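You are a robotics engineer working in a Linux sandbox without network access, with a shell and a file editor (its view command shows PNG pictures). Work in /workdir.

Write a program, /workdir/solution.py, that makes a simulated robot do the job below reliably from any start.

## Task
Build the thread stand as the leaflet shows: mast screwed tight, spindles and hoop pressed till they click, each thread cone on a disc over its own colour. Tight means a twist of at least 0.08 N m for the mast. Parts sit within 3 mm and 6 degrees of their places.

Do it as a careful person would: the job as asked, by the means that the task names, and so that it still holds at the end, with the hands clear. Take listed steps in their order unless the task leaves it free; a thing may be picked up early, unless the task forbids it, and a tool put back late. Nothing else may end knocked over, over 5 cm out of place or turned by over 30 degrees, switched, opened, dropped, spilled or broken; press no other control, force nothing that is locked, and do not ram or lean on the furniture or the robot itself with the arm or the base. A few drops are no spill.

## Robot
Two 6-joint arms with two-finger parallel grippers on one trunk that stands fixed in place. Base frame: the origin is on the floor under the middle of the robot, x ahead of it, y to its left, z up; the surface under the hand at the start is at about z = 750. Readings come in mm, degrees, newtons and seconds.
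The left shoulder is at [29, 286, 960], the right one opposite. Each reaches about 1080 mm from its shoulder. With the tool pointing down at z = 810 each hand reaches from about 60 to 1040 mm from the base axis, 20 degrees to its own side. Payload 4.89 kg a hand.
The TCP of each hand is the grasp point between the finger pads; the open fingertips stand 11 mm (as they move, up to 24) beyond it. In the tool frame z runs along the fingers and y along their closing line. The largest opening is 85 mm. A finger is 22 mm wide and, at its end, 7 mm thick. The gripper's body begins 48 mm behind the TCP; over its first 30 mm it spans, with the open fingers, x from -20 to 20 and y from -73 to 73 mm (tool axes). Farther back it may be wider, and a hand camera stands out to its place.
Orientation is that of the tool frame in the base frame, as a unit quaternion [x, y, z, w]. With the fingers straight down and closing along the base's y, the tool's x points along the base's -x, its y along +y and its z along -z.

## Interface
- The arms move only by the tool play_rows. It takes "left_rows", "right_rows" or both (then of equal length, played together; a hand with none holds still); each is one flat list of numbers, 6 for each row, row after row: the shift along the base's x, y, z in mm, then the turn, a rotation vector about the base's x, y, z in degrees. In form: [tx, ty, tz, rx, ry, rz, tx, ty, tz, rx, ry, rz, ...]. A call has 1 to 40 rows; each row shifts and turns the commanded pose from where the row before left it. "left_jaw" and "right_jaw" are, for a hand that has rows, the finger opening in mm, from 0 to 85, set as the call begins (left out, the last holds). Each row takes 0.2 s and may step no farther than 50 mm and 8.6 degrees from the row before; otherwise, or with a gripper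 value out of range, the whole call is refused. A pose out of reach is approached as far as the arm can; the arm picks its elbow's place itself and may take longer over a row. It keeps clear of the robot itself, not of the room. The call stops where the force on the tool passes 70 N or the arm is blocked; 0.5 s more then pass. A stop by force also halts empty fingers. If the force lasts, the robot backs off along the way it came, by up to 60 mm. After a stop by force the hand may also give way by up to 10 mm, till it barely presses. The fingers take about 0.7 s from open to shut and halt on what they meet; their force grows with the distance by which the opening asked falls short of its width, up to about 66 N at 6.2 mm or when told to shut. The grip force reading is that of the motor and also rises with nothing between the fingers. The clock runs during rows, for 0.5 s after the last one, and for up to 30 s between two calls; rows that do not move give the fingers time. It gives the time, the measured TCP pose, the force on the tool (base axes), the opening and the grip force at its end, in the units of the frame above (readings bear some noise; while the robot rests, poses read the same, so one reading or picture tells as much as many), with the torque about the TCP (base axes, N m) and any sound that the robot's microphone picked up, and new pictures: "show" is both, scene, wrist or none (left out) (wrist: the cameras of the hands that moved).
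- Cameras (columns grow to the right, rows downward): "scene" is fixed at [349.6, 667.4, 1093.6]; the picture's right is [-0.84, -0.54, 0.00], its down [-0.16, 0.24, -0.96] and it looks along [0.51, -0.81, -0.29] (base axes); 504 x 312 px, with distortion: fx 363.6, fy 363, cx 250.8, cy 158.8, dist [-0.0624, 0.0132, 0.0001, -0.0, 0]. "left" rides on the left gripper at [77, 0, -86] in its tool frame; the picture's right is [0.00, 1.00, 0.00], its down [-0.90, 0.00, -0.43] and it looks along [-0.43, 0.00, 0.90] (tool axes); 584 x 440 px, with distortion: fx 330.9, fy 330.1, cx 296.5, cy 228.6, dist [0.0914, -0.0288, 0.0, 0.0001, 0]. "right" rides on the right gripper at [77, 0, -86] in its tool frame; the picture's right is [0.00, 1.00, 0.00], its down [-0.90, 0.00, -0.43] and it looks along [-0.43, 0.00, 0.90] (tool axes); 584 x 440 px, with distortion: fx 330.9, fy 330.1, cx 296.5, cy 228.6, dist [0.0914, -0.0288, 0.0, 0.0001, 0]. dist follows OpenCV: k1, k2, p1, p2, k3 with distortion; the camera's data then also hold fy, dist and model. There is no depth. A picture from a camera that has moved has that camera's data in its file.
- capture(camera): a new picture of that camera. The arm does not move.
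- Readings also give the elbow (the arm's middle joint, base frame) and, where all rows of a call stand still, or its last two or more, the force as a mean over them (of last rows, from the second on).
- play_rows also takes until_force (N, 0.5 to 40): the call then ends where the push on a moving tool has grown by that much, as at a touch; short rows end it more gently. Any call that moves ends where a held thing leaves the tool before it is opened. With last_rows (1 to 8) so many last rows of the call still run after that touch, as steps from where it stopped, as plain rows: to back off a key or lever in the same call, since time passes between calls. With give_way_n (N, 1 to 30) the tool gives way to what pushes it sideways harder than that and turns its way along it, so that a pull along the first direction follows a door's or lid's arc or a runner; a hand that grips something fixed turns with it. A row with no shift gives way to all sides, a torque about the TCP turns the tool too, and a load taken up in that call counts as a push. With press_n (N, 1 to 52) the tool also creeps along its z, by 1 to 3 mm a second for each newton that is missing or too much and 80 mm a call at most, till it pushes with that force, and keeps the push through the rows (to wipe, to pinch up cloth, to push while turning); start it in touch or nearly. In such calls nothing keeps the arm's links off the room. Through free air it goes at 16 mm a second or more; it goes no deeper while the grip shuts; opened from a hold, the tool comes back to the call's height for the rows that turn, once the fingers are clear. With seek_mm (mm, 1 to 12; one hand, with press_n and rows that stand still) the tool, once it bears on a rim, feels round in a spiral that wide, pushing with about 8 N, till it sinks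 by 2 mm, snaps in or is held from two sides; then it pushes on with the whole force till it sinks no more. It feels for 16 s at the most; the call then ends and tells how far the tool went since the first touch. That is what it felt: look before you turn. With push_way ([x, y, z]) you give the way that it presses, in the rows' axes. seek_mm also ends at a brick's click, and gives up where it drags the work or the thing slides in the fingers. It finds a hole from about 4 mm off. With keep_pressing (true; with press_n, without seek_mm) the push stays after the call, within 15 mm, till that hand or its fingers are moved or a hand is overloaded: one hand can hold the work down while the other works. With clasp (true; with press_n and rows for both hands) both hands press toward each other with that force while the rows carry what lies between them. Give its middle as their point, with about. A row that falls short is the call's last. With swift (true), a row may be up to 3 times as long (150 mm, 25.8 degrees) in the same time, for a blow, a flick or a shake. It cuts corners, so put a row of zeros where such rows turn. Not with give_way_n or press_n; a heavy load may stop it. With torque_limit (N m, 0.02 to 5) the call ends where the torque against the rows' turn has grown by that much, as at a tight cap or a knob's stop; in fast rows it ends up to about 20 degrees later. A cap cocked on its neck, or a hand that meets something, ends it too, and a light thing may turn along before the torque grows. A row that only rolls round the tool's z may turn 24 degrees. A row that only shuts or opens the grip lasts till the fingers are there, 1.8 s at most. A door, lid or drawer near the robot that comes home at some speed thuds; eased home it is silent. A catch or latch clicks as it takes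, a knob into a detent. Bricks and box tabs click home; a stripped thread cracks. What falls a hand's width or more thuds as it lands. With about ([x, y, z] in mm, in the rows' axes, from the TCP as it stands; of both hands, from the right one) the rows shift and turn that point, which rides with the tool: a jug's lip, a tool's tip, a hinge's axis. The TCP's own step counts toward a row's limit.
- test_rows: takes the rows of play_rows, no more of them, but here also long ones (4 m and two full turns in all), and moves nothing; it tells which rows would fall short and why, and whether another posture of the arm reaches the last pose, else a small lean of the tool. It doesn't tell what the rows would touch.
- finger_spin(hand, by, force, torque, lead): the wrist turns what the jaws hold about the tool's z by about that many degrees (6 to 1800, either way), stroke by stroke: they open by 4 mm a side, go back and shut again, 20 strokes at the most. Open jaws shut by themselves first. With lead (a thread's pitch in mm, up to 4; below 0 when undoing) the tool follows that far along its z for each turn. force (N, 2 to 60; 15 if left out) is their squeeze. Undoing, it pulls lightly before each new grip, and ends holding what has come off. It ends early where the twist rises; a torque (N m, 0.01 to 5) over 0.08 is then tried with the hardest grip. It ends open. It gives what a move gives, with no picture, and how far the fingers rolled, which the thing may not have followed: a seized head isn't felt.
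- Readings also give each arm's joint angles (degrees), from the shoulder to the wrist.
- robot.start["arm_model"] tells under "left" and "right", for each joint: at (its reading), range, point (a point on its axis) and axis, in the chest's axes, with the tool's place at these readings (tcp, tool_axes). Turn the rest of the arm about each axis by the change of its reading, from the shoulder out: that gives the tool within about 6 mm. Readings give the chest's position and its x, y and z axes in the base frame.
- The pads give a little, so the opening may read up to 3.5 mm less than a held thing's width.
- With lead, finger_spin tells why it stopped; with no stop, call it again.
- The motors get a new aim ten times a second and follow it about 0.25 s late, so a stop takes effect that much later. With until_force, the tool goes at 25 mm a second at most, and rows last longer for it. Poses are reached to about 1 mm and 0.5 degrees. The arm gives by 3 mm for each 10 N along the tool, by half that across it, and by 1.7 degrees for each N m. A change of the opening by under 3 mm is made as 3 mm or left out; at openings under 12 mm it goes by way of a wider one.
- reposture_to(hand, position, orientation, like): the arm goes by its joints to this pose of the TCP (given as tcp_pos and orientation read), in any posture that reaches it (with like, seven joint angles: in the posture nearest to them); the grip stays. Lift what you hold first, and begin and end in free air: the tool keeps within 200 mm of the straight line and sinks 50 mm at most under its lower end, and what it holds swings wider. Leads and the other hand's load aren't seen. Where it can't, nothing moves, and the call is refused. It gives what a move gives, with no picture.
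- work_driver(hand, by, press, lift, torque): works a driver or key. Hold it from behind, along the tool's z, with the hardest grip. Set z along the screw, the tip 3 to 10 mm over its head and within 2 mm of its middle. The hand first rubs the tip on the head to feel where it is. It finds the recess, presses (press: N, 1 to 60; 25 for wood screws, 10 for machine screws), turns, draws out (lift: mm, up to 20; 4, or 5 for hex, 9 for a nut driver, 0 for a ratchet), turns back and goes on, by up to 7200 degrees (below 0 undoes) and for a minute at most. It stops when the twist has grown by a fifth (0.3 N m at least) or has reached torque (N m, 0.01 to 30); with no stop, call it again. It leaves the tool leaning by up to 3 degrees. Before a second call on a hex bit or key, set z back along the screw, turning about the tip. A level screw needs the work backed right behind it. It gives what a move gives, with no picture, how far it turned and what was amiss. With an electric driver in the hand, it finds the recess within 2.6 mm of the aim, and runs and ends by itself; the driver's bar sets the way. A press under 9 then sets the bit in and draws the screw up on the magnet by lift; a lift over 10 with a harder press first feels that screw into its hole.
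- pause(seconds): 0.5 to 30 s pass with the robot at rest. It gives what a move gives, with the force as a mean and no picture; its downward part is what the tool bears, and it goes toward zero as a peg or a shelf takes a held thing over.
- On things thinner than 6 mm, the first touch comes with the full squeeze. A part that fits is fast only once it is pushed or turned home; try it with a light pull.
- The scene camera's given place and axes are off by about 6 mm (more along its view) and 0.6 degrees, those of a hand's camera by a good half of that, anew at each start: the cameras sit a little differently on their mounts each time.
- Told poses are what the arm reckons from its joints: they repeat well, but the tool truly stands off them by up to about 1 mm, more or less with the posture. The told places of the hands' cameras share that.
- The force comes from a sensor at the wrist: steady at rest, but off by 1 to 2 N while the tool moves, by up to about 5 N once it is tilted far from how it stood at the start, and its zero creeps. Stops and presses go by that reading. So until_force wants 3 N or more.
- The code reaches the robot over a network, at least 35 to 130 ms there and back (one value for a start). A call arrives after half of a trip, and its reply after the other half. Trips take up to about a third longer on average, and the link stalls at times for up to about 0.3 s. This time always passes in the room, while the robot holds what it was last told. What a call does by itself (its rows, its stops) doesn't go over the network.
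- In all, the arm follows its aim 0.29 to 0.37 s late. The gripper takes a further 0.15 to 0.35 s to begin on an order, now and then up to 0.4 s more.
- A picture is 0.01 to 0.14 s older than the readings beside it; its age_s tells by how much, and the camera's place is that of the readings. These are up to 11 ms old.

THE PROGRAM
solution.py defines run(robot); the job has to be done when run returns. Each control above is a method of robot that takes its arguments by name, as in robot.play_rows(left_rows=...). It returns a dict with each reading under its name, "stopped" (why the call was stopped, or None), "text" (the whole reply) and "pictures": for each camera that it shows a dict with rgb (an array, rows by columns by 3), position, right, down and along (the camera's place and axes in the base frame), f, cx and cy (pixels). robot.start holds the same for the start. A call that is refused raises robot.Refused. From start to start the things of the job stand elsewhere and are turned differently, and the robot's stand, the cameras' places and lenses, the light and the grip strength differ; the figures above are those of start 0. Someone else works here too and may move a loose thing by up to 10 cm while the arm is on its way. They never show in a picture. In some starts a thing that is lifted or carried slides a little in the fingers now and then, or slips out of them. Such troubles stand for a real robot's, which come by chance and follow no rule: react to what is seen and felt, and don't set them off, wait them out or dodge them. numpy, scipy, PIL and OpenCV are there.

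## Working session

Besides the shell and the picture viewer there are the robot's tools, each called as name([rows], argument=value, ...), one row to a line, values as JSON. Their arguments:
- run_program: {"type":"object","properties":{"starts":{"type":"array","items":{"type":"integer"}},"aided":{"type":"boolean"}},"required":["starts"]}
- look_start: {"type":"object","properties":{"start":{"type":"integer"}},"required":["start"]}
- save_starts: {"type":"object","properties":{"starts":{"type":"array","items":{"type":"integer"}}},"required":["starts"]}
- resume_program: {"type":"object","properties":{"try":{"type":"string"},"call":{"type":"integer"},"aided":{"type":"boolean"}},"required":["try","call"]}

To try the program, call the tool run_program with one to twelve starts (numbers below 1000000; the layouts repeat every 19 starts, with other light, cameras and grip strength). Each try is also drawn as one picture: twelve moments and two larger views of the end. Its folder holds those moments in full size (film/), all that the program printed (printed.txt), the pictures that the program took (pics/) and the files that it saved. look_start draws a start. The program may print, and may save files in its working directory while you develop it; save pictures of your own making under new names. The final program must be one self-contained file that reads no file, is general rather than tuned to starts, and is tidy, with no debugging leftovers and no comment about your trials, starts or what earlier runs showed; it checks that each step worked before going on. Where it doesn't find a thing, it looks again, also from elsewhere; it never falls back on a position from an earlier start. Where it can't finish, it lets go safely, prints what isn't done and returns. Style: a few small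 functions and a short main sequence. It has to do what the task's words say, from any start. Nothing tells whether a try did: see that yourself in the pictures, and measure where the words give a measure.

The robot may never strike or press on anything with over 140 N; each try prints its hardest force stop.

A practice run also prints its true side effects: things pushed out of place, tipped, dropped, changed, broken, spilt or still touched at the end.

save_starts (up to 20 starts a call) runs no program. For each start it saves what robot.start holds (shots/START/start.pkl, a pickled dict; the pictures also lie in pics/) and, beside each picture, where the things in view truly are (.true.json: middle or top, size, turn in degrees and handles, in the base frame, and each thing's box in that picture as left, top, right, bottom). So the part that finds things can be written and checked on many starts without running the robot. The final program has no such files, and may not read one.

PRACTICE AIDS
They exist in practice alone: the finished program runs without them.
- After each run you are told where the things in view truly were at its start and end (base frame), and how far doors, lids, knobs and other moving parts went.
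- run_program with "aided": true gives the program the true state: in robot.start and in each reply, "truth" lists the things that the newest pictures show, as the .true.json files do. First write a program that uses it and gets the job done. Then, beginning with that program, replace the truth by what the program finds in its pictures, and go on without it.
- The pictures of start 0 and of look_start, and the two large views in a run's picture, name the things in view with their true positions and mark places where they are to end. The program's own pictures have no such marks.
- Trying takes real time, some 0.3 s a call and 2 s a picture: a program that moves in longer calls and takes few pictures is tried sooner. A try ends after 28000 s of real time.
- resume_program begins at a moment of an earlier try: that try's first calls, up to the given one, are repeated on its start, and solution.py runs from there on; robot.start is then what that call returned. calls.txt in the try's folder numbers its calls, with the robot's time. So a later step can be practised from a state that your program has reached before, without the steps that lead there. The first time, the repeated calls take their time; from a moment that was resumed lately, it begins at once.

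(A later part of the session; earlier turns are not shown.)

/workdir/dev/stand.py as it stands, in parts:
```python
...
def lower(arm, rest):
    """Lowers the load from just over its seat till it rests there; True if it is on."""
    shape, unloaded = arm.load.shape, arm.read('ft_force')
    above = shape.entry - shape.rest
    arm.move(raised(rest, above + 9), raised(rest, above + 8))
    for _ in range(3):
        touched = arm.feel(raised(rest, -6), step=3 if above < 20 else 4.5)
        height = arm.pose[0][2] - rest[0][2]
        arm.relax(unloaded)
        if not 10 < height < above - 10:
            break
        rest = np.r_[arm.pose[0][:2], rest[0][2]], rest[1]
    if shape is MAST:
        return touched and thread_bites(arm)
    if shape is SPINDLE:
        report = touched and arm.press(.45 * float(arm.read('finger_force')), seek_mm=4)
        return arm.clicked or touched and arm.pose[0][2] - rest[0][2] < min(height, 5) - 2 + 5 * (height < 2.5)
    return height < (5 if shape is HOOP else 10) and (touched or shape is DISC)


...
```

run_program(starts=[58,59,61,64,67,70,71,73], aided=true)

```text
start 58: the program ran to its end; ended at 1368 s after 533 calls; force stops 0; side effects: none; picture: runs/017_start58/film.png
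truly, at the start (base frame, mm): thread stand base middle [718.0, 33.0, 768.0], turned -91.0 degrees; cone disc middle [547.0, 325.0, 763.0], turned -90.0 degrees; purple thread cone middle [756.0, 259.0, 792.0], turned 3.0 degrees; cone disc middle [546.0, 257.0, 763.0], turned -90.0 degrees; yellow thread cone middle [689.0, 343.0, 792.0], turned -72.0 degrees; cone disc middle [546.0, 189.0, 763.0], turned -90.0 degrees; green thread cone middle [773.0, 188.0, 792.0], turned -90.0 degrees; cone disc middle [619.0, 325.0, 763.0], turned -90.0 degrees; cream thread cone middle [701.0, 189.0, 792.0], turned -90.0 degrees; cone disc middle [618.0, 257.0, 763.0], turned -90.0 degrees; red thread cone middle [774.0, 324.0, 792.0], turned -90.0 degrees; cone disc middle [618.0, 189.0, 763.0], turned -90.0 degrees; blue thread cone middle [682.0, 277.0, 792.0], turned -113.0 degrees; spindle middle [661.0, -150.0, 813.0], turned -90.0 degrees; spindle middle [661.0, -200.0, 813.0], turned -90.0 degrees; spindle middle [661.0, -250.0, 813.0], turned -90.0 degrees
truly, at the end (base frame, mm): thread stand base middle [718.0, 33.0, 768.0], turned -91.0 degrees; cone disc middle [773.0, 65.0, 786.0], turned 39.0 degrees; purple thread cone middle [663.0, 65.0, 826.0], turned -27.0 degrees; cone disc middle [719.0, 97.0, 786.0], turned -136.0 degrees; yellow thread cone middle [662.0, 3.0, 826.0], turned -129.0 degrees; cone disc middle [663.0, 66.0, 786.0], turned -121.0 degrees; green thread cone middle [716.0, -32.0, 826.0], turned 149.0 degrees; cone disc middle [716.0, -30.0, 786.0], turned 75.0 degrees; cream thread cone middle [773.0, 1.0, 826.0], turned -70.0 degrees; cone disc middle [773.0, 1.0, 786.0], turned -19.0 degrees; red thread cone middle [773.0, 65.0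, 826.0], turned -91.0 degrees; cone disc middle [662.0, 2.0, 786.0], turned -104.0 degrees; blue thread cone middle [718.0, 96.0, 826.0], turned 136.0 degrees; spindle middle [774.0, 64.0, 817.0], turned -150.0 degrees; spindle middle [663.0, 66.0, 817.0], turned -68.0 degrees; spindle middle [662.0, 2.0, 817.0], turned -60.0 degrees
t687 Trying again: the disc is not to be seen on its spindle.
t765 Trying again: the disc slipped out of the fingers.
t823 Trying again: the disc has slid in the fingers.
t878 Trying again: the disc has slid in the fingers.

start 59: the program ran to its end; ended at 1832 s after 665 calls; force stops 0; side effects: none; picture: runs/017_start59/film.png
truly, at the start (base frame, mm): thread stand base middle [719.0, -100.0, 768.0], turned 3.0 degrees; cone disc middle [550.0, 218.0, 763.0], turned -90.0 degrees; purple thread cone middle [777.0, 150.0, 792.0], turned -90.0 degrees; cone disc middle [550.0, 150.0, 763.0], turned -90.0 degrees; yellow thread cone middle [705.0, 218.0, 792.0], turned -90.0 degrees; cone disc middle [555.0, 68.0, 763.0], turned 12.0 degrees; green thread cone middle [825.0, 3.0, 768.0], turned 9.0 degrees; cone disc middle [622.0, 218.0, 763.0], turned -90.0 degrees; cream thread cone middle [705.0, 82.0, 792.0], turned -90.0 degrees; cone disc middle [622.0, 150.0, 763.0], turned -90.0 degrees; red thread cone middle [777.0, 218.0, 792.0], turned -90.0 degrees; cone disc middle [622.0, 82.0, 763.0], turned -90.0 degrees; blue thread cone middle [699.0, 141.0, 792.0], turned 92.0 degrees; spindle middle [665.0, -250.0, 813.0], turned -90.0 degrees; spindle middle [665.0, -300.0, 813.0], turned -90.0 degrees; spindle middle [665.0, -350.0, 813.0], turned -90.0 degrees
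truly, at the end (base frame, mm): thread stand base middle [672.0, -100.0, 768.0], turned 0.0 degrees; cone disc middle [736.0, -100.0, 787.0], turned 73.0 degrees; purple thread cone middle [639.0, -157.0, 826.0], turned -30.0 degrees; cone disc middle [704.0, -45.0, 786.0], turned 161.0 degrees; yellow thread cone middle [703.0, -155.0, 826.0], turned -10.0 degrees; green thread cone middle [739.0, -99.0, 826.0], turned 52.0 degrees; cone disc middle [704.0, -155.0, 786.0], turned -31.0 degrees; cream thread cone middle [705.0, -43.0, 826.0], turned -169.0 degrees; cone disc middle [639.0, -156.0, 786.0], turned -72.0 degrees; red thread cone middle [640.0, -44.0, 825.0], turned 120.0 degrees; cone disc middle [607.0, -100.0, 786.0], turned -133.0 degrees; blue thread cone middle [607.0, -100.0, 825.0], turned 92.0 degrees; spindle middle [737.0, -100.0, 818.0], turned 1.0 degrees; spindle middle [703.0, -155.0, 817.0], turned -109.0 degrees; spindle middle [640.0, -156.0, 817.0], turned -80.0 degrees; mast middle [672.0, -100.0, 869.0], turned -85.0 degrees
t414 Trying again: the spindle does not click.
t773 Trying again: the disc is not to be seen on its spindle.
t982 Trying again: the disc is not to be seen on its spindle.
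t1043 Trying again: the disc is not to be seen on its spindle.
t1291 Trying again: the cone is not where it was.
t1506 Trying again: there is no cone to be had.
t1712 Trying again: the cone has slid in the fingers.

start 61: the program ran to its end; ended at 1265 s after 444 calls; force stops 0; side effects: none; picture: runs/017_start61/film.png
truly, at the start (base frame, mm): thread stand base middle [753.0, 63.0, 768.0], turned 170.0 degrees; cone disc middle [605.0, 411.0, 760.0], turned -95.0 degrees; purple thread cone middle [827.0, 300.0, 792.0], turned -90.0 degrees; cone disc middle [600.0, 300.0, 763.0], turned -90.0 degrees; yellow thread cone middle [760.0, 381.0, 792.0], turned -160.0 degrees; cone disc middle [600.0, 232.0, 763.0], turned -90.0 degrees; green thread cone middle [827.0, 232.0, 792.0], turned -90.0 degrees; cone disc middle [672.0, 368.0, 763.0], turned -90.0 degrees; cream thread cone middle [755.0, 232.0, 792.0], turned -90.0 degrees; cone disc middle [672.0, 300.0, 763.0], turned -90.0 degrees; red thread cone middle [827.0, 368.0, 792.0], turned -90.0 degrees; cone disc middle [668.0, 219.0, 763.0], turned 13.0 degrees; blue thread cone middle [766.0, 297.0, 792.0], turned 24.0 degrees; spindle middle [715.0, -100.0, 813.0], turned -90.0 degrees; spindle middle [715.0, -150.0, 813.0], turned -90.0 degrees; spindle middle [715.0, -200.0, 813.0], turned -90.0 degrees
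truly, at the end (base frame, mm): thread stand base middle [701.0, 60.0, 768.0], turned 172.0 degrees; cone disc middle [725.0, 0.0, 786.0], turned -83.0 degrees; purple thread cone middle [739.0, 111.0, 826.0], turned -168.0 degrees; cone disc middle [765.0, 50.0, 786.0], turned -24.0 degrees; yellow thread cone middle [676.0, 120.0, 826.0], turned 62.0 degrees; cone disc middle [740.0, 110.0, 786.0], turned 154.0 degrees; green thread cone middle [637.0, 67.0, 826.0], turned -97.0 degrees; cone disc middle [637.0, 69.0, 786.0], turned -147.0 degrees; cream thread cone middle [661.0, 8.0, 826.0], turned -28.0 degrees; cone disc middle [661.0, 9.0, 786.0], turned -21.0 degrees; red thread cone middle [726.0, -1.0, 826.0], turned -28.0 degrees; cone disc middle [677.0, 119.0, 786.0], turned -63.0 degrees; blue thread cone middle [766.0, 50.0, 826.0], turned 106.0 degrees; spindle middle [740.0, 110.0, 817.0], turned -32.0 degrees; spindle middle [725.0, 0.0, 817.0], turned 150.0 degrees; spindle middle [661.0, 9.0, 817.0], turned -26.0 degrees
t499 Trying again: the spindle slipped out of the fingers.

start 64: the program ran to its end; ended at 1414 s after 523 calls; force stops 0; side effects: none; picture: runs/017_start64/film.png
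truly, at the start (base frame, mm): thread stand base middle [787.0, 30.0, 768.0], turned -92.0 degrees; cone disc middle [600.0, 318.0, 763.0], turned -90.0 degrees; purple thread cone middle [815.0, 251.0, 792.0], turned -157.0 degrees; cone disc middle [600.0, 250.0, 763.0], turned -90.0 degrees; yellow thread cone middle [747.0, 374.0, 790.0], turned 69.0 degrees; cone disc middle [600.0, 182.0, 763.0], turned -90.0 degrees; green thread cone middle [827.0, 182.0, 792.0], turned -90.0 degrees; cone disc middle [672.0, 318.0, 763.0], turned -90.0 degrees; cream thread cone middle [755.0, 182.0, 792.0], turned -90.0 degrees; cone disc middle [672.0, 250.0, 763.0], turned -90.0 degrees; red thread cone middle [827.0, 318.0, 792.0], turned -90.0 degrees; cone disc middle [672.0, 182.0, 763.0], turned -90.0 degrees; blue thread cone middle [755.0, 250.0, 792.0], turned -90.0 degrees; spindle middle [715.0, -150.0, 813.0], turned -90.0 degrees; spindle middle [715.0, -200.0, 813.0], turned -90.0 degrees; spindle middle [715.0, -250.0, 813.0], turned -90.0 degrees
truly, at the end (base frame, mm): thread stand base middle [727.0, 27.0, 768.0], turned -86.0 degrees; cone disc middle [779.0, 62.0, 786.0], turned -74.0 degrees; purple thread cone middle [669.0, 55.0, 822.0], turned 171.0 degrees; cone disc middle [723.0, 91.0, 786.0], turned 143.0 degrees; yellow thread cone middle [675.0, -11.0, 826.0], turned -42.0 degrees; cone disc middle [668.0, 55.0, 783.0], turned -116.0 degrees; green thread cone middle [731.0, -38.0, 826.0], turned -7.0 degrees; cone disc middle [673.0, -9.0, 786.0], turned -97.0 degrees; cream thread cone middle [783.0, -2.0, 826.0], turned -55.0 degrees; cone disc middle [731.0, -37.0, 786.0], turned 42.0 degrees; red thread cone middle [779.0,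 62.0, 826.0], turned -117.0 degrees; cone disc middle [784.0, -2.0, 786.0], turned 15.0 degrees; blue thread cone middle [723.0, 91.0, 826.0], turned -151.0 degrees; spindle middle [684.0, -65.0, 767.0], turned -164.0 degrees; mast middle [727.0, 27.0, 869.0], turned -75.0 degrees; guide hoop middle [727.0, 27.0, 961.0], turned 43.0 degrees
t463 Trying again: the spindle slipped out of the fingers.
t580 Trying again: the spindle does not click.
t781 Trying again: the disc has slid in the fingers.
t1144 Trying again: the cone slipped out of the fingers.

start 67: the program ran to its end; ended at 782 s after 258 calls; force stops 0; side effects: none; picture: runs/017_start67/film.png
truly, at the start (base frame, mm): thread stand base middle [878.0, 10.0, 768.0], turned -92.0 degrees; cone disc middle [686.0, 349.0, 763.0], turned 140.0 degrees; purple thread cone middle [927.0, 250.0, 792.0], turned -90.0 degrees; cone disc middle [700.0, 250.0, 763.0], turned -90.0 degrees; yellow thread cone middle [855.0, 318.0, 792.0], turned -90.0 degrees; cone disc middle [700.0, 182.0, 763.0], turned -90.0 degrees; green thread cone middle [927.0, 182.0, 792.0], turned -90.0 degrees; cone disc middle [772.0, 318.0, 763.0], turned -90.0 degrees; cream thread cone middle [855.0, 182.0, 792.0], turned -90.0 degrees; cone disc middle [772.0, 250.0, 763.0], turned -90.0 degrees; red thread cone middle [946.0, 342.0, 792.0], turned 5.0 degrees; cone disc middle [772.0, 182.0, 763.0], turned -90.0 degrees; blue thread cone middle [855.0, 250.0, 792.0], turned -90.0 degrees; spindle middle [798.0, -149.0, 813.0], turned -89.0 degrees; spindle middle [799.0, -199.0, 813.0], turned -89.0 degrees; spindle middle [800.0, -249.0, 813.0], turned -89.0 degrees
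truly, at the end (base frame, mm): thread stand base middle [741.0, 7.0, 768.0], turned -87.0 degrees; cone disc middle [686.0, 349.0, 763.0], turned 140.0 degrees; purple thread cone middle [927.0, 250.0, 792.0], turned -90.0 degrees; cone disc middle [700.0, 250.0, 763.0], turned -90.0 degrees; yellow thread cone middle [855.0, 318.0, 792.0], turned -90.0 degrees; cone disc middle [700.0, 182.0, 763.0], turned -90.0 degrees; green thread cone middle [927.0, 182.0, 792.0], turned -90.0 degrees; cone disc middle [772.0, 318.0, 763.0], turned -90.0 degrees; cream thread cone middle [855.0, 182.0, 792.0], turned -90.0 degrees; cone disc middle [772.0, 250.0, 763.0], turned -90.0 degrees; red thread cone middle [946.0, 342.0, 792.0], turned 5.0 degrees; cone disc middle [772.0, 182.0, 763.0], turned -90.0 degrees; blue thread cone middle [855.0, 250.0, 792.0], turned -90.0 degrees; spindle middle [794.0, 42.0, 817.0], turned -152.0 degrees; spindle middle [737.0, 72.0, 817.0], turned 4.0 degrees; spindle middle [722.0, 2.0, 775.0], turned 95.0 degrees
t455 Trying again: the spindle slipped out of the fingers.
t507 Trying again: the spindle does not click.
t551 Trying again: the spindle does not click.
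t596 Trying again: the spindle does not click.
t640 Trying again: the spindle does not click.
t684 Trying again: the spindle does not click.
t728 Trying again: the spindle does not click.
t772 Trying again: the spindle does not click.
t772 Stopped: it went wrong too often. Not mounted: spindle, spindle, spindle, spindle, disc, disc, disc, disc, disc, disc, cone, cone, cone, cone, cone, cone, hoop.

start 70: the program ran to its end; ended at 1191 s after 433 calls; force stops 0; side effects: none; picture: runs/017_start70/film.png
truly, at the start (base frame, mm): thread stand base middle [835.0, -102.0, 768.0], turned -91.0 degrees; cone disc middle [644.0, 207.0, 763.0], turned -173.0 degrees; purple thread cone middle [877.0, 150.0, 792.0], turned -90.0 degrees; cone disc middle [650.0, 150.0, 763.0], turned -90.0 degrees; yellow thread cone middle [782.0, 275.0, 789.0], turned -109.0 degrees; cone disc middle [650.0, 82.0, 763.0], turned -90.0 degrees; green thread cone middle [877.0, 82.0, 792.0], turned -90.0 degrees; cone disc middle [722.0, 218.0, 763.0], turned -90.0 degrees; cream thread cone middle [805.0, 82.0, 792.0], turned -90.0 degrees; cone disc middle [722.0, 150.0, 763.0], turned -90.0 degrees; red thread cone middle [877.0, 218.0, 792.0], turned -90.0 degrees; cone disc middle [722.0, 82.0, 763.0], turned -90.0 degrees; blue thread cone middle [805.0, 150.0, 792.0], turned -90.0 degrees; spindle middle [765.0, -250.0, 813.0], turned -90.0 degrees; spindle middle [765.0, -300.0, 813.0], turned -90.0 degrees; spindle middle [765.0, -350.0, 813.0], turned -90.0 degrees
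truly, at the end (base frame, mm): thread stand base middle [673.0, -95.0, 768.0], turned -93.0 degrees; cone disc middle [726.0, -131.0, 786.0], turned -39.0 degrees; purple thread cone middle [619.0, -60.0, 826.0], turned -113.0 degrees; cone disc middle [677.0, -32.0, 786.0], turned -171.0 degrees; yellow thread cone middle [616.0, -124.0, 822.0], turned 49.0 degrees; cone disc middle [730.0, -67.0, 786.0], turned -155.0 degrees; green thread cone middle [669.0, -159.0, 826.0], turned -143.0 degrees; cone disc middle [669.0, -159.0, 786.0], turned -2.0 degrees; cream thread cone middle [726.0, -131.0, 825.0], turned -137.0 degrees; cone disc middle [615.0, -124.0, 783.0], turned -108.0 degrees; red thread cone middle [729.0, -67.0, 826.0], turned -84.0 degrees; cone disc middle [619.0, -60.0, 786.0], turned -79.0 degrees; blue thread cone middle [677.0, -31.0, 826.0], turned 177.0 degrees; spindle middle [726.0, -131.0, 817.0], turned -123.0 degrees; spindle middle [730.0, -67.0, 817.0], turned -54.0 degrees; spindle middle [714.0, -203.0, 761.0], turned 166.0 degrees
t542 Trying again: the spindle slipped out of the fingers.
t795 Trying again: the disc is not to be seen on its spindle.

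start 71: the program ran to its end; ended at 1308 s after 433 calls; force stops 0; side effects: none; picture: runs/017_start71/film.png
truly, at the start (base frame, mm): thread stand base middle [887.0, -83.0, 768.0], turned -97.0 degrees; cone disc middle [705.0, 237.0, 763.0], turned 153.0 degrees; purple thread cone middle [927.0, 150.0, 792.0], turned -90.0 degrees; cone disc middle [700.0, 150.0, 763.0], turned -90.0 degrees; yellow thread cone middle [855.0, 218.0, 792.0], turned -90.0 degrees; cone disc middle [700.0, 82.0, 763.0], turned -90.0 degrees; green thread cone middle [927.0, 82.0, 792.0], turned -90.0 degrees; cone disc middle [772.0, 218.0, 763.0], turned -90.0 degrees; cream thread cone middle [855.0, 82.0, 792.0], turned -90.0 degrees; cone disc middle [772.0, 150.0, 763.0], turned -90.0 degrees; red thread cone middle [923.0, 247.0, 792.0], turned 58.0 degrees; cone disc middle [772.0, 82.0, 763.0], turned -90.0 degrees; blue thread cone middle [855.0, 150.0, 792.0], turned -90.0 degrees; spindle middle [806.0, -248.0, 813.0], turned -87.0 degrees; spindle middle [808.0, -298.0, 813.0], turned -87.0 degrees; spindle middle [811.0, -348.0, 813.0], turned -87.0 degrees
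truly, at the end (base frame, mm): thread stand base middle [689.0, -78.0, 768.0], turned -93.0 degrees; cone disc middle [693.0, -13.0, 787.0], turned -14.0 degrees; purple thread cone middle [636.0, -42.0, 825.0], turned -113.0 degrees; cone disc middle [636.0, -42.0, 786.0], turned -126.0 degrees; yellow thread cone middle [631.0, -106.0, 826.0], turned -134.0 degrees; cone disc middle [746.0, -48.0, 786.0], turned -169.0 degrees; green thread cone middle [685.0, -143.0, 826.0], turned -3.0 degrees; cone disc middle [743.0, -113.0, 786.0], turned -51.0 degrees; cream thread cone middle [742.0, -113.0, 826.0], turned 8.0 degrees; cone disc middle [685.0, -142.0, 786.0], turned -35.0 degrees; red thread cone middle [746.0, -48.0, 826.0], turned 145.0 degrees; cone disc middle [632.0, -107.0, 786.0], turned -95.0 degrees; blue thread cone middle [694.0, -13.0, 826.0], turned -133.0 degrees; spindle middle [746.0, -49.0, 817.0], turned -71.0 degrees; spindle middle [693.0, -13.0, 818.0], turned -99.0 degrees; spindle middle [635.0, -43.0, 817.0], turned 19.0 degrees
t454 Trying again: the spindle does not click.
t518 Trying again: the spindle has slid in the fingers.
t826 Trying again: the hand met something on its way to the disc.

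start 73: the program ran to its end; ended at 1751 s after 633 calls; force stops 0; side effects: none; picture: runs/017_start73/film.png
truly, at the start (base frame, mm): thread stand base middle [879.0, 15.0, 768.0], turned -94.0 degrees; cone disc middle [700.0, 318.0, 763.0], turned -90.0 degrees; purple thread cone middle [927.0, 250.0, 792.0], turned -90.0 degrees; cone disc middle [700.0, 250.0, 763.0], turned -90.0 degrees; yellow thread cone middle [855.0, 318.0, 792.0], turned -90.0 degrees; cone disc middle [700.0, 182.0, 763.0], turned -90.0 degrees; green thread cone middle [935.0, 163.0, 792.0], turned 77.0 degrees; cone disc middle [772.0, 318.0, 763.0], turned -90.0 degrees; cream thread cone middle [855.0, 182.0, 792.0], turned -90.0 degrees; cone disc middle [786.0, 248.0, 763.0], turned -124.0 degrees; red thread cone middle [927.0, 318.0, 792.0], turned -90.0 degrees; cone disc middle [762.0, 174.0, 763.0], turned -88.0 degrees; blue thread cone middle [856.0, 239.0, 792.0], turned -91.0 degrees; spindle middle [805.0, -153.0, 813.0], turned -90.0 degrees; spindle middle [805.0, -203.0, 813.0], turned -90.0 degrees; spindle middle [805.0, -253.0, 813.0], turned -90.0 degrees
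truly, at the end (base frame, mm): thread stand base middle [740.0, 5.0, 768.0], turned -86.0 degrees; cone disc middle [736.0, 69.0, 786.0], turned 126.0 degrees; purple thread cone middle [961.0, 252.0, 792.0], turned -90.0 degrees; cone disc middle [683.0, 33.0, 786.0], turned -162.0 degrees; yellow thread cone middle [889.0, 320.0, 792.0], turned -90.0 degrees; cone disc middle [688.0, -30.0, 786.0], turned -153.0 degrees; green thread cone middle [969.0, 165.0, 792.0], turned 77.0 degrees; cone disc middle [806.0, 320.0, 763.0], turned -90.0 degrees; cream thread cone middle [889.0, 183.0, 792.0], turned -90.0 degrees; cone disc middle [745.0, -59.0, 786.0], turned -139.0 degrees; red thread cone middle [961.0, 320.0, 792.0], turned -90.0 degrees; cone disc middle [794.0, 40.0, 786.0], turned 125.0 degrees; blue thread cone middle [890.0, 241.0, 792.0], turned -91.0 degrees; spindle middle [794.0, 40.0, 817.0], turned -57.0 degrees; spindle middle [737.0, 68.0, 817.0], turned -76.0 degrees; spindle middle [683.0, 33.0, 817.0], turned -77.0 degrees
t425 Trying again: the spindle does not click.
t754 Trying again: the disc is not where it was.
t805 Trying again: the disc is not where it was.
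t858 Trying again: the disc is not where it was.
t908 Trying again: the disc is not where it was.
t1001 Trying again: the disc slipped out of the fingers.
t1152 Trying again: the disc is not to be seen on its spindle.
t1281 Trying again: the disc is not where it was.
t1328 Trying again: the disc is not where it was.
t1412 Trying again: the disc is not where it was.
t1458 Trying again: the disc is not where it was.
t1505 Trying again: the disc is not where it was.
t1553 Trying again: the disc is not where it was.
t1600 Trying again: the disc is not where it was.
t1647 Trying again: the disc is not where it was.
t1694 Trying again: the disc is not where it was.
t1741 Trying again: the disc is not where it was.
t1741 Stopped: it went wrong too often. Not mounted: disc, cone, cone, cone, cone, cone, cone, hoop.
```

```bash
cd /workdir; for s in 61 64 67 70; do echo "== $s"; dev/v "017_start$s" 'PRINT.*spindle slipped' 0 9 1 330; done
```

```text
== 61
recheck spindle[716.2 -101.1 762.0] l0 h0 err[1.2 -1.1 0.0] d[-0.2 -0.2] m0.53 
 #118 t486 r uf=5 rows=20 [716.5 -101.0 850.7] h7 l0 F [1.5 -0.7 1.3] w 23.9 0.0 
#119 recheck spindle[716.3 -101.4 762.0] l0 h0 err[1.3 -1.4 0.0] d[0.1 -0.3] m0.60 
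 #120 t489 r rows=6 jaw=0.0 [716.5 -101.0 850.7] h7 l0 F [1.5 -0.5 0.9] w 8.0 50.2 
 #121 t491 r rows=5 [716.2 -100.8 895.0] h7 l0 F [0.7 -0.7 -1.0] w 8.0 49.4 
#122 fit_load n1 gain 0.00 d[-0.3 -1.5 -0.0] sw-0.3 [0.53, 0.33, 0.52, 0.21] spindle[716.5 -102.1 806.3] l0 h-0 err[1.3 -1.1 0.3] (0.7s)
 #123 t499 r rows=28 [678.9 119.4 895.5] h-111 l0 F [0.3 -0.3 3.7] w 0.0 39.5 ['row 27: the held thing left the tool']
PRINT Trying again: the spindle slipped out of the fingers.
 #124 t501 r rows=6 jaw=16.0 [678.9 119.4 895.5] h-111 l0 F [1.4 -0.4 0.3] w 16.0 0.1 
== 64
recheck spindle[716.4 -201.0 762.0] l0 h0 err[1.4 -1.0 0.0] d[0.5 -0.1] m0.52 
 #106 t456 r uf=5 rows=20 [716.5 -200.8 850.2] h45 l0 F [0.2 0.2 0.5] w 24.0 0.0 
#107 recheck spindle[716.5 -200.9 762.0] l0 h0 err[1.5 -0.9 0.0] d[0.1 0.0] m0.62 
 #108 t459 r rows=6 jaw=0.0 [716.5 -200.8 850.2] h45 l0 F [-0.9 0.9 0.5] w 8.0 59.3 
 #109 t460 r rows=5 [715.7 -201.3 894.2] h45 l0 F [0.0 0.0 -0.3] w 8.0 59.8 
#110 fit_load n1 gain 0.06 d[0.3 -2.0 0.5] sw0.2 [0.7, 0.22, 0.49, 0.33] spindle[716.3 -202.6 805.5] l1 h-0 err[1.8 -0.8 -0.5] (0.7s)
 #111 t463 r rows=13 [685.4 -31.9 894.3] h28 l0 F [-0.3 -0.2 0.4] w 0.0 44.8 ['row 6: the held thing left the tool']
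PRINT Trying again: the spindle slipped out of the fingers.
 #112 t466 r rows=6 jaw=16.0 [685.4 -32.1 894.5] h28 l0 F [-0.3 0.2 0.2] w 16.0 0.1 
== 67
recheck spindle[799.3 -247.3 762.0] l0 h0 err[-0.7 0.7 0.0] d[-0.2 0.4] m0.47 
 #107 t446 r uf=5 rows=20 [799.0 -246.7 851.6] h49 l0 F [-0.3 -0.6 -0.8] w 23.6 0.1 
#108 recheck spindle[799.1 -247.7 762.0] l0 h0 err[-0.9 0.3 0.0] d[-0.2 -0.4] m0.61 
 #109 t448 r rows=6 jaw=0.0 [799.0 -246.8 851.6] h49 l0 F [-0.4 -0.1 -1.0] w 8.0 46.6 
 #110 t450 r rows=5 [798.9 -247.1 895.1] h49 l0 F [0.0 -0.8 -0.8] w 8.0 46.8 
#111 fit_load n1 gain 0.00 d[0.0 1.5 -1.0] sw0.0 [0.59, 0.3, 0.42, 0.52] spindle[797.9 -246.1 806.5] l1 h-0 err[-1.4 0.5 0.5] (0.7s)
 #112 t455 r rows=22 [681.9 38.4 945.9] h112 l1 F [0.4 -0.4 -0.7] w 0.0 38.0 ['heard: thud', 'row 18: the held thing left the tool']
PRINT Trying again: the spindle slipped out of the fingers.
 #113 t458 r rows=6 jaw=16.0 [682.0 38.5 946.3] h112 l1 F [0.1 -0.5 -0.4] w 16.0 0.0 
== 70
recheck spindle[819.5 -301.5 762.0] l0 h0 err[92.5 -170.5 -4.0] d[-0.2 -1.0] m0.55 
 #140 t535 r uf=5 rows=20 [819.7 -301.9 850.9] h-51 l0 F [0.0 -0.4 0.7] w 24.1 0.1 
#141 recheck spindle[818.9 -301.7 762.0] l0 h0 err[91.9 -170.7 -4.0] d[-0.6 -0.1] m0.61 
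 #142 t538 r rows=6 jaw=0.0 [819.7 -301.9 850.9] h-51 l0 F [0.1 -0.5 0.5] w 8.0 64.3 
 #143 t539 r rows=5 [820.0 -302.0 895.2] h-51 l0 F [0.2 -0.2 -0.3] w 8.0 63.8 
#144 fit_load n1 gain 0.00 d[-0.3 -0.5 0.0] sw-0.2 [0.74, 0.3, 0.33, 0.36] spindle[819.4 -302.0 806.3] l0 h-0 err[92.3 -170.8 40.3] (0.7s)
 #145 t542 r rows=13 [701.2 -200.2 894.4] h-82 l0 F [0.5 -0.1 0.1] w 0.0 50.8 ['row 5: the held thing left the tool']
PRINT Trying again: the spindle slipped out of the fingers.
 #146 t544 r rows=6 jaw=16.0 [701.3 -199.9 894.8] h-82 l0 F [0.4 -0.3 0.2] w 16.1 0.0 
```

```bash
cd /workdir; for s in 61 64 67 70; do echo "== $s"; dev/v "017_start$s" 'PRINT.*spindle slipped' 0 0 60 250 | grep -v '^ #\|^#[0-9]* *#' | head -14; done
```

```text
== 61
PRINT Trying again: the spindle slipped out of the fingers.
#128 find_base base[701.0 59.6 750.9] l0 h-8 err[0.0 -0.4 0.9] m0.74 (0.5s)
#134 is_seen True spindle[677.9 119.0 767.0] l1 h-8 err[-0.9 -0.0 -3.0] m0.31 [0.37, 0.06, 0.6, 0.51]
is_on True 
plan spindle[771.2 -201.1 762.0] l0 h0 err[6.2 -253.1 -4.0] -> right held [0.0 0.0 88.5] t0 
#143 recheck spindle[771.0 -201.1 762.0] l0 h0 err[6.0 -253.1 -4.0] d[-0.3 -0.0] m0.45 
#145 recheck spindle[770.3 -201.2 762.0] l0 h0 err[5.3 -253.2 -4.0] d[-0.7 -0.1] m0.50 
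#148 fit_load n1 gain 0.00 d[-0.0 0.5 -0.5] sw0.0 [0.54, 0.35, 0.29, 0.34] spindle[771.0 -201.0 806.2] l0 h0 err[6.0 -253.0 40.2] (0.8s)
#150 fit_load n1 gain -0.03 d[2.9 -1.5 -5.1] sw2.3 [0.6, 0.17, 0.53, 0.26] spindle[637.2 66.1 803.3] l2 h112 err[-40.3 -52.7 37.2] (0.7s)
check_base True base[702.1 58.7 749.7] l0 h-9 err[1.1 -1.3 -0.3] m0.76 
hover rest [638.9 68.3 860.5] (1.0s)
lower True 
plan spindle[771.2 -151.2 762.0] l0 h0 err[6.2 -203.2 -4.0] -> right held [0.0 0.0 88.5] t0 
#164 recheck spindle[770.9 -151.1 762.0] l0 h0 err[5.9 -203.1 -4.0] d[-0.3 0.1] m0.45 
== 64
PRINT Trying again: the spindle slipped out of the fingers.
#116 find_base base[726.9 26.9 750.8] l0 h34 err[-0.1 -0.1 0.8] m0.75 (0.5s)
#122 is_seen True spindle[669.7 55.7 764.1] l1 h34 err[-54.3 -36.0 -2.0] m0.29 [0.69, 0.05, -0.11, -0.02]
is_on True 
#129 find_parts spindle 1/1
 spindle[771.6 -151.3 762.0] l0 h0 err[93.6 -86.3 45.0] m0.42 (2.2s)
plan spindle[770.8 -200.9 762.0] l0 h0 err[92.8 -135.9 45.0] -> right held [-0.0 0.0 88.5] t0 
#131 recheck spindle[771.3 -201.0 762.0] l0 h0 err[93.3 -136.0 45.0] d[0.5 -0.2] m0.58 
#133 recheck spindle[771.4 -200.8 762.0] l0 h0 err[93.4 -135.8 45.0] d[0.1 0.3] m0.61 
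#136 fit_load n1 gain 0.00 d[0.3 -1.5 -0.5] sw0.3 [0.74, 0.24, 0.54, 0.5] spindle[772.3 -201.9 806.3] l0 h-0 err[94.4 -136.8 89.3] (0.7s)
#138 fit_load n1 gain 0.00 d[0.7 -1.5 -0.0] sw0.5 [0.7, 0.34, 0.52, 0.45] spindle[674.6 -9.2 798.0] l0 h24 err[-3.2 56.2 81.0] (0.7s)
check_base True base[727.6 26.1 750.6] l0 h34 err[0.6 -0.9 0.6] m0.74 
hover rest [674.0 -9.7 861.9] (1.0s)
lower True 
== 67
PRINT Trying again: the spindle slipped out of the fingers.
#117 find_base base[741.9 8.0 750.5] l0 h33 err[0.9 1.0 0.5] m0.70 (0.6s)
#123 is_seen True spindle[684.0 38.3 764.1] l1 h33 err[-52.2 -34.6 -1.9] m0.19 [0.49, -0.01, -0.0, -0.03]
is_on True 
PRINT Trying again: the spindle does not click.
#138 find_base base[742.2 8.3 750.5] l0 h33 err[1.2 1.3 0.5] m0.70 (0.7s)
#144 is_seen True spindle[684.3 38.5 763.8] l1 h33 err[-52.1 -33.8 -2.2] m0.23 [0.53, 0.01, 0.11, -0.04]
is_on True 
PRINT Trying again: the spindle does not click.
#158 find_base base[741.9 8.0 750.2] l0 h33 err[0.9 1.0 0.2] m0.71 (0.5s)
== 70
PRINT Trying again: the spindle slipped out of the fingers.
#149 find_base base[672.9 -95.8 748.7] l0 h-33 err[-0.1 -0.8 -1.3] m0.75 (0.6s)
#155 is_seen True spindle[616.2 -125.1 762.9] l2 h-33 err[-112.2 6.5 -3.1] m0.27 [0.69, 0.03, -0.11, -0.21]
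is_on True 
plan spindle[820.0 -350.5 762.0] l0 h0 err[93.0 -219.5 -4.0] -> right held [0.0 0.0 88.5] t0 
#157 recheck spindle[819.4 -350.8 762.0] l0 h0 err[92.4 -219.8 -4.0] d[-0.6 -0.3] m0.62 
#159 recheck spindle[819.0 -350.6 762.0] l0 h0 err[92.0 -219.6 -4.0] d[-0.4 0.2] m0.57 
#162 fit_load n1 gain 0.00 d[-0.3 -0.5 0.0] sw-0.2 [0.69, 0.23, 0.36, 0.41] spindle[818.2 -350.9 806.4] l0 h-0 err[91.2 -219.7 40.4] (0.7s)
#164 fit_load n1 gain 0.00 d[-0.7 -0.5 -1.0] sw-0.5 [0.66, 0.36, 0.36, 0.38] spindle[669.3 -159.9 796.4] l0 h37 err[-57.9 -28.5 30.4] (0.7s)
check_base True base[671.7 -95.9 749.2] l0 h-33 err[-1.3 -0.9 -0.8] m0.80 
hover rest [668.5 -160.2 860.2] (0.9s)
lower True 
plan disc[643.9 206.8 758.0] l0 h0 err[-0.1 -0.2 0.0] -> left held [-0.0 0.0 23.2] t0 
#172 recheck disc[644.4 206.6 758.0] l0 h0 err[0.4 -0.4 0.0] d[0.4 -0.2] m0.81 
```

```bash
cd /workdir; grep -h "seek_mm" runs/017_*/log.txt | sed 's/.*press_n=//; s/seek_mm=4//; s/ \+/ /g; s/Mz [^ ]*//' | cut -c1-330 | awk 'NR%3==1' | head -20; grep -h "^is_seen" runs/017_*/log.txt | grep spindle | cut -c1-150 | head -20
```

```text
26.1 rows=16 [775.0 65.1 854.6] h-16 l1 F [-1.0 0.2 2.6]  w 8.0 57.0 ['the right tool went since the first touch: [0.7, 1.0, -8.3]', 'heard: snap', 'stopped in row 16 (right hand): it sank and bears again, or is held from two sides; the commanded pose is now the measured one']
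26.2 rows=16 [662.9 1.9 855.1] h-13 l0 F [-2.1 0.0 2.3]  w 8.0 58.0 ['the right tool went since the first touch: [0.3, 0.0, -8.0]', 'heard: snap', 'stopped in row 16 (right hand): it sank and bears again, or is held from two sides; the commanded pose is now the measured one']
22.5 rows=16 [741.5 -98.0 857.5] h41 l1 F [-4.5 7.2 6.2]  w 8.1 49.8 ['the right tool went since the first touch: [4.8, 1.1, -2.5]']
22.4 rows=16 [611.2 -97.0 858.5] h48 l1 F [-0.6 1.7 7.5]  w 8.1 49.6 ['the right tool went since the first touch: [2.4, 1.1, -3.3]']
22.5 rows=16 [767.6 52.0 858.7] h-49 l2 F [-0.2 1.5 7.4]  w 8.0 49.9 ['the right tool went since the first touch: [2.4, 1.9, -3.9]']
22.2 rows=16 [660.0 11.4 857.8] h8 l1 F [ 0.1 -6.0 7.8]  w 8.0 49.7 ['the right tool went since the first touch: [-2.7, 2.6, -2.6]']
26.7 rows=16 [723.8 92.8 854.5] h46 l0 F [0.8 0.1 2.4]  w 8.0 59.5 ['the right tool went since the first touch: [-0.3, 2.9, -12.4]', 'heard: snap', 'stopped in row 16 (right hand): it sank and bears again, or is held from two sides; the commanded pose is now the measured one']
26.9 rows=16 [780.6 -0.2 854.4] h-74 l3 F [ 0.5 -0.7 1.8]  w 8.0 59.5 ['the right tool went since the first touch: [-3.7, 1.3, -5.0]', 'heard: snap', 'stopped in row 16 (right hand): it sank and bears again, or is held from two sides; the commanded pose is now the measured one']
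28.7 rows=16 [ 726.1 -131.3 854.5] h10 l0 F [-0.3 -0.2 3.3]  w 8.0 64.0 ['the right tool went since the first touch: [0.4, 0.4, -7.5]', 'heard: snap', 'stopped in row 16 (right hand): it sank and bears again, or is held from two sides; the commanded pose is now the measured one']
28.8 rows=16 [617.4 -59.6 858.3] h9 l1 F [ 3.5 -6.2 7.5]  w 8.0 63.6 ['the right tool went since the first touch: [-3.6, 1.6, -3.7]']
23.4 rows=16 [692.8 -8.8 859.4] h-53 l1 F [-4.4 -6.0 9.4]  w 8.0 51.6 ['the right tool went since the first touch: [0.5, 5.2, -3.9]']
23.3 rows=16 [ 633.2 -103.8 859.1] h-18 l2 F [-3.7 -6.9 8.1]  w 8.0 51.7 ['the right tool went since the first touch: [0.5, 3.4, -4.0]']
21.9 rows=16 [798.4 41.6 857.8] h-9 l1 F [-5.5 1.6 7.8]  w 7.9 49.4 ['the right tool went since the first touch: [5.3, -0.7, -4.3]']
21.9 rows=16 [684.2 -33.1 856.0] h-10 l3 F [ 3.1 -2.1 8.7]  w 7.9 48.7 ['the right tool went since the first touch: [-2.0, -4.5, -4.4]']
is_seen True spindle[ 738.4 -100.4  766.5] l2 h-0 err[ 1.4  0.0 -1.5]  m0.32 [0.33, 0.09, 0.55, 0.56]
is_seen True spindle[677.9 119.0 767.0] l1 h-8 err[-0.9 -0.0 -3.0]  m0.31 [0.37, 0.06, 0.6, 0.51]
is_seen True spindle[669.7  55.7 764.1] l1 h34 err[-54.3 -36.0  -2.0]  m0.29 [0.69, 0.05, -0.11, -0.02]
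is_seen True spindle[673.6  -8.7 769.3] l2 h34 err[-10.0  57.7  53.3]  m0.35 [0.45, 0.2, 0.48, 0.34]
is_seen True spindle[684.0  38.3 764.1] l1 h33 err[-52.2 -34.6  -1.9]  m0.19 [0.49, -0.01, -0.0, -0.03]
is_seen True spindle[684.3  38.5 763.8] l1 h33 err[-52.1 -33.8  -2.2]  m0.23 [0.53, 0.01, 0.11, -0.04]
is_seen True spindle[684.1  38.2 764.3] l1 h33 err[-52.1 -34.1  -1.7]  m0.19 [0.48, -0.02, 0.04, -0.02]
is_seen True spindle[684.6  38.6 763.5] l1 h33 err[-51.7 -34.3  -2.5]  m0.18 [0.46, -0.02, 0.07, -0.08]
is_seen True spindle[684.4  38.4 763.5] l1 h33 err[-51.7 -34.4  -2.5]  m0.18 [0.47, -0.04, 0.08, -0.08]
is_seen True spindle[684.4  38.5 763.9] l1 h33 err[-52.0 -34.6  -2.1]  m0.19 [0.45, -0.0, 0.1, -0.01]
is_seen True spindle[684.4  38.4 763.9] l1 h33 err[-52.0 -34.4  -2.1]  m0.20 [0.45, 0.01, 0.11, -0.03]
is_seen True spindle[ 616.2 -125.1  762.9] l2 h-33 err[-112.2    6.5   -3.1]  m0.27 [0.69, 0.03, -0.11, -0.21]
is_seen True spindle[693.2 -13.0 767.4] l2 h27 err[-0.4 -2.8 -0.6]  m0.19 [0.3, -0.01, 0.38, 0.22]
is_seen True spindle[796.4  40.4 762.6] l0 h34 err[ 0.7 -0.7 -7.4]  m0.34 [0.3, 0.07, 0.68, 0.67]
```

```bash
cd /workdir; grep -h -A0 "^is_seen" runs/017_*/log.txt | grep "disc" | grep False | sed 's/ \+/ /g' | cut -c1-150 | head -24; echo; grep -h "^is_seen True" runs/017_*/log.txt | grep "disc" | sed 's/.* m\([0-9.]*\) .*/\1/' | sort | tr '\n' ' '; echo;  grep -h "^is_seen True" runs/017_*/log.txt | grep "cone" | sed 's/.* m\([0-9.]*\) .*/\1/' | sort | tr '\n' ' '; echo; dev/v 017_start58 'PRINT.*disc is not to be' 0 12 0 200
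```

```text
is_seen False disc[661.9 66.4 779.5] l3 h29 err[-1.1 0.1 -1.5] m0.38 [0.8, 0.29, 0.05, 0.07]
is_seen False disc[661.9 66.4 779.5] l3 h29 err[-1.1 0.1 -1.5] m0.38 [0.8, 0.29, 0.05, 0.07]
is_seen False disc[716.2 -29.2 780.8] l0 h29 err[ 54.2 -31.2 -0.2] m0.07 [0.19, 0.04, 0.16, -0.03]
is_seen False disc[716.2 -29.2 780.8] l0 h29 err[ 54.2 -31.2 -0.2] m0.07 [0.19, 0.04, 0.16, -0.03]
is_seen False disc[ 735.6 -100.1 781.7] l0 h-0 err[ 0.6 -0.1 -0.3] m0.26 [0.13, 0.28, -0.0, 0.43]
is_seen False disc[ 735.6 -100.1 781.7] l0 h-0 err[ 0.6 -0.1 -0.3] m0.26 [0.13, 0.28, -0.0, 0.43]
is_seen False disc[ 608.6 -100.8 781.2] l0 h-0 err[ 1.6 -0.8 0.2] m0.36 [0.72, 0.29, 0.32, -0.22]
is_seen False disc[ 608.6 -100.8 781.2] l0 h-0 err[ 1.6 -0.8 0.2] m0.36 [0.72, 0.29, 0.32, -0.22]
is_seen False disc[ 639.8 -155.4 781.7] l0 h-0 err[0.8 0.6 0.7] m0.32 [0.57, 0.27, 0.1, 0.18]
is_seen False disc[ 639.8 -155.4 781.7] l0 h-0 err[0.8 0.6 0.7] m0.32 [0.57, 0.27, 0.1, 0.18]
is_seen False disc[ 668.3 -160.1 781.3] l1 h-33 err[-0.6 -1.1 0.3] m0.38 [0.47, 0.36, 0.43, 0.15]
is_seen False disc[ 668.3 -160.1 781.3] l1 h-33 err[-0.6 -1.1 0.3] m0.38 [0.47, 0.36, 0.43, 0.15]
is_seen False disc[692.4 -15.6 779.8] l0 h27 err[-53.6 32.4 -1.2] m0.08 [0.29, 0.02, 0.0, 0.31]
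is_seen False disc[692.4 -15.6 779.8] l0 h27 err[-53.6 32.4 -1.2] m0.08 [0.29, 0.02, 0.0, 0.31]
is_seen False disc[699.7 249.4 758.0] l0 h-0 err[-0.3 -0.6 0.0] m0.38 [0.63, 0.31, 0.43, 0.33]
is_seen False disc[794.7 39.3 777.1] l0 h34 err[ 32.7 -134.7 19.1] m0.06 [0.1, 0.04, 0.0, 0.32]
is_seen False disc[794.7 39.3 777.1] l0 h34 err[ 32.7 -134.7 19.1] m0.06 [0.1, 0.04, 0.0, 0.32]
is_seen False disc[699.1 250.1 758.0] l0 h0 err[-0.9 0.1 0.0] m0.41 [0.49, 0.4, 0.3, 0.16]
is_seen False disc[794.2 39.0 778.5] l0 h34 err[ 32.2 -135.0 20.5] m0.03 [0.1, -0.01, 0.25, 0.28]
is_seen False disc[794.2 39.0 778.5] l0 h34 err[ 32.2 -135.0 20.5] m0.03 [0.1, -0.01, 0.25, 0.28]
is_seen False disc[699.3 249.9 758.0] l0 h0 err[-0.7 -0.1 0.0] m0.40 [0.55, 0.36, 0.26, 0.47]
is_seen False disc[794.4 39.4 777.9] l0 h34 err[ 32.4 -134.6 19.9] m0.07 [0.13, 0.05, 0.17, 0.23]
is_seen False disc[794.4 39.4 777.9] l0 h34 err[ 32.4 -134.6 19.9] m0.07 [0.13, 0.05, 0.17, 0.23]
is_seen False disc[699.7 181.7 758.0] l0 h-0 err[-0.3 -0.3 0.0] m0.32 [0.53, 0.27, 0.16, 0.48]

0.40 0.40 0.40 0.41 0.42 0.44 0.45 0.45 0.45 0.46 0.47 0.48 0.49 0.49 0.49 0.49 0.50 0.50 0.50 0.50 0.51 0.51 0.51 0.51 0.53 0.54 0.54 0.54 0.54 0.55 0.55 0.55 0.56 0.57 0.57 0.58 0.58 0.58 0.59 0.60 0.62 0.64 0.65 0.66 0.66 0.70 0.71 
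0.46 0.48 0.55 0.61 0.61 0.63 0.64 0.64 0.65 0.65 0.66 0.67 0.67 0.69 0.69 0.70 0.71 0.71 0.71 0.71 0.71 0.71 0.72 0.73 0.74 0.74 0.74 0.75 0.76 0.77 0.78 0.79 0.79 0.81 0.82 0.84 
#219 check_base True base[716.4 34.4 748.7] l0 h29 err[-1.6 1.4 -1.3] m0.71 
hover rest [658.8 68.3 831.2] 
 #220 t678 l rows=6 [658.7 69.8 898.1] h-32 l11 F [0.0 -0.3 0.7] w 42.0 49.7 
 #221 t682 l uf=5 rows=19 [658.4 69.5 825.0] h-32 l11 F [0.3 0.0 0.3] w 42.0 49.4 
lower True 
 #222 t685 l rows=6 jaw=58.0 [658.4 69.5 825.0] h-32 l11 F [0.4 0.1 0.7] w 58.3 0.0 
 #223 t687 l rows=6 [646.5 76.6 893.4] h-32 l11 F [0.2 -0.7 -0.1] w 58.3 0.0 
#224 is_seen False disc[661.9 66.4 779.5] l3 h29 err[-1.1 0.1 -1.5] m0.38 [0.8, 0.29, 0.05, 0.07]
is_seen False disc[661.9 66.4 779.5] l3 h29 err[-1.1 0.1 -1.5] m0.38 [0.8, 0.29, 0.05, 0.07]
is_on False 
PRINT Trying again: the disc is not to be seen on its spindle.
```

```bash
cd /workdir; dev/v 017_start58 'PRINT.*disc slipped' 0 5 40 200 | cut -c1-200 | grep -v "rows=[0-9]* \[\|^#[0-9]* #"; echo ======; dev/v 017_start73 'PRINT.*disc is not where' 0 5 22 200 | grep -v "rows=[0-9]* \["
```

```text
 #260 t761 l rows=6 jaw=32.0 [613.9 326.5 782.2] h-35 l8 F [0.1 -0.2 1.0] w 41.6 52.2 
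#262 fit_load n1 gain 0.02 d[0.5 -0.5 -1.6] sw3.2 [0.85, 0.37, 0.0, 0.0] disc[614.0 325.7 804.2] l3 h0 err[-3.7 1.6 2.2] 
PRINT Trying again: the disc slipped out of the fingers.
 #264 t767 l rows=6 jaw=47.5 [613.7 326.6 950.4] h-35 l8 F [0.8 -0.5 -0.1] w 47.7 0.2 
 #266 t772 l rows=15 jaw=85.0 [591.6 33.9 1054.6] h-0 l3 F [0.3 -0.3 0.0] w 85.1 0.1 
#267 find_base base[717.1 34.9 749.0] l0 h29 err[-0.9 1.9 -1.0] m0.55 (0.6s)
 #268 t776 l rows=12 jaw=85.0 [630.3 121.1 1021.4] h-45 l9 F [0.2 -0.6 0.1] w 85.1 0.0 
#269  #270 t780 l rows=14 jaw=85.0 [660.9 35.1 1065.2] h-0 l7 F [0.1 0.1 -0.9] w 85.1 0.0 
#271  #272 t784 l rows=14 jaw=85.0 [631.1 -51.5 1020.6] h45 l10 F [1.2 -0.8 0.8] w 85.1 0.2 
#273 is_seen False disc[716.2 -29.2 780.8] l0 h29 err[54.2 -31.2 -0.2] m0.07 [0.19, 0.04, 0.16, -0.03]
is_seen False disc[716.2 -29.2 780.8] l0 h29 err[54.2 -31.2 -0.2] m0.07 [0.19, 0.04, 0.16, -0.03]
is_on False 
 #274 t788 l rows=16 jaw=85.0 [548.5 419.0 1020.8] h-45 l9 F [-0.1 -0.8 -0.1] w 85.1 0.0 
#275  #276 t792 l rows=14 jaw=85.0 [579.2 332.3 1065.8] h-0 l7 F [0.3 0.2 -0.3] w 85.1 0.1 
#277  #278 t795 l rows=14 jaw=85.0 [549.4 245.7 1020.5] h45 l10 F [1.0 -0.5 0.8] w 85.1 0.0 
#279 find_parts disc 2/2
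 disc[616.1 324.1 758.0] l0 h0 err[-1.9 1.1 0.0] m0.73
 disc[616.9 258.2 758.0] l0 h-0 err[-1.1 1.2 0.0] m0.71 (4.5s)
plan disc[616.1 324.1 758.0] l0 h0 err[-1.9 1.1 0.0] -> left held [0.8 0.0 24.6] t8 (0.7s)
 #280 t806 l rows=21 jaw=58.0 [606.3 332.3 852.4] h-38 l8 F [0.2 -0.1 0.4] w 58.3 0.0 
#281 recheck disc[615.3 324.5 758.0] l0 h0 err[-2.7 1.5 0.0] d[-0.8 0.3] m0.76 
#283 recheck disc[615.2 324.6 758.0] l0 h0 err[-2.8 1.6 0.0] d[-0.1 0.1] m0.65 
 #284 t813 l rows=6 jaw=32.0 [612.9 325.7 782.0] h-38 l8 F [0.4 -0.2 0.8] w 41.2 56.9 
#286 fit_load n1 gain 0.04 d[0.2 -0.5 -2.0] sw2.2 [0.91, 0.41, 0.0, 0.0] disc[614.2 323.8 803.7] l2 h0 err[-2.7 1.7 1.7] 
#288 fit_load n1 gain 0.16 d[0.1 0.5 -2.5] sw2.0 [0.65, 0.62, 0.0, 0.0] disc[716.9 -29.1 889.5] l2 h129 err[-0.1 -1.9 1.5] 
PRINT Trying again: the disc has slid in the fingers.
#290 
======
#216 recheck disc[699.3 249.6 758.0] l0 h-0 err[-0.7 -0.4 0.0] d[-0.8 0.8] m0.74 
#218 is_seen False disc[699.7 249.4 758.0] l0 h-0 err[-0.3 -0.6 0.0] m0.38 [0.63, 0.31, 0.43, 0.33]
PRINT Trying again: the disc is not where it was.
 #219 t757 l rows=6 jaw=73.6 [699.4 250.0 781.6] h-44 l0 F [-0.5 0.9 -0.6] w 73.7 0.1 
 #221 t763 l rows=18 jaw=85.0 [613.3 6.9 1056.0] h-0 l2 F [-0.1 0.8 -0.7] w 85.2 0.0 
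#222 find_base base[740.4 4.0 746.8] l0 h34 err[0.4 -1.0 -3.2] m0.63 (0.6s)
 #223 t768 l rows=13 jaw=85.0 [654.4 89.9 1021.1] h-45 l10 F [-0.8 0.4 -0.9] w 85.2 0.1 
#224  #225 t771 l rows=14 jaw=85.0 [684.8 4.6 1065.2] h-0 l7 F [-0.2 0.7 -0.2] w 85.2 0.0 
#226  #227 t775 l rows=14 jaw=85.0 [653.8 -82.8 1020.8] h45 l10 F [-0.5 0.2 0.2] w 85.2 0.0 
#228 is_seen False disc[794.7 39.3 777.1] l0 h34 err[32.7 -134.7 19.1] m0.06 [0.1, 0.04, 0.0, 0.32]
is_seen False disc[794.7 39.3 777.1] l0 h34 err[32.7 -134.7 19.1] m0.06 [0.1, 0.04, 0.0, 0.32]
is_on False 
 #229 t779 l rows=15 jaw=85.0 [642.7 337.4 1020.8] h-45 l10 F [-0.4 0.3 -0.8] w 85.2 0.1 
#230  #231 t783 l rows=14 jaw=85.0 [674.0 250.1 1065.4] h-0 l8 F [-0.2 1.1 -0.8] w 85.2 0.0 
#232  #233 t787 l rows=14 jaw=85.0 [644.3 163.5 1020.7] h45 l9 F [-0.4 0.7 -0.4] w 85.2 0.2 
#234 find_parts disc 6/6
 disc[700.2 316.1 755.7] l7 h0 err[-0.1 -1.4 -2.3] m0.80
```

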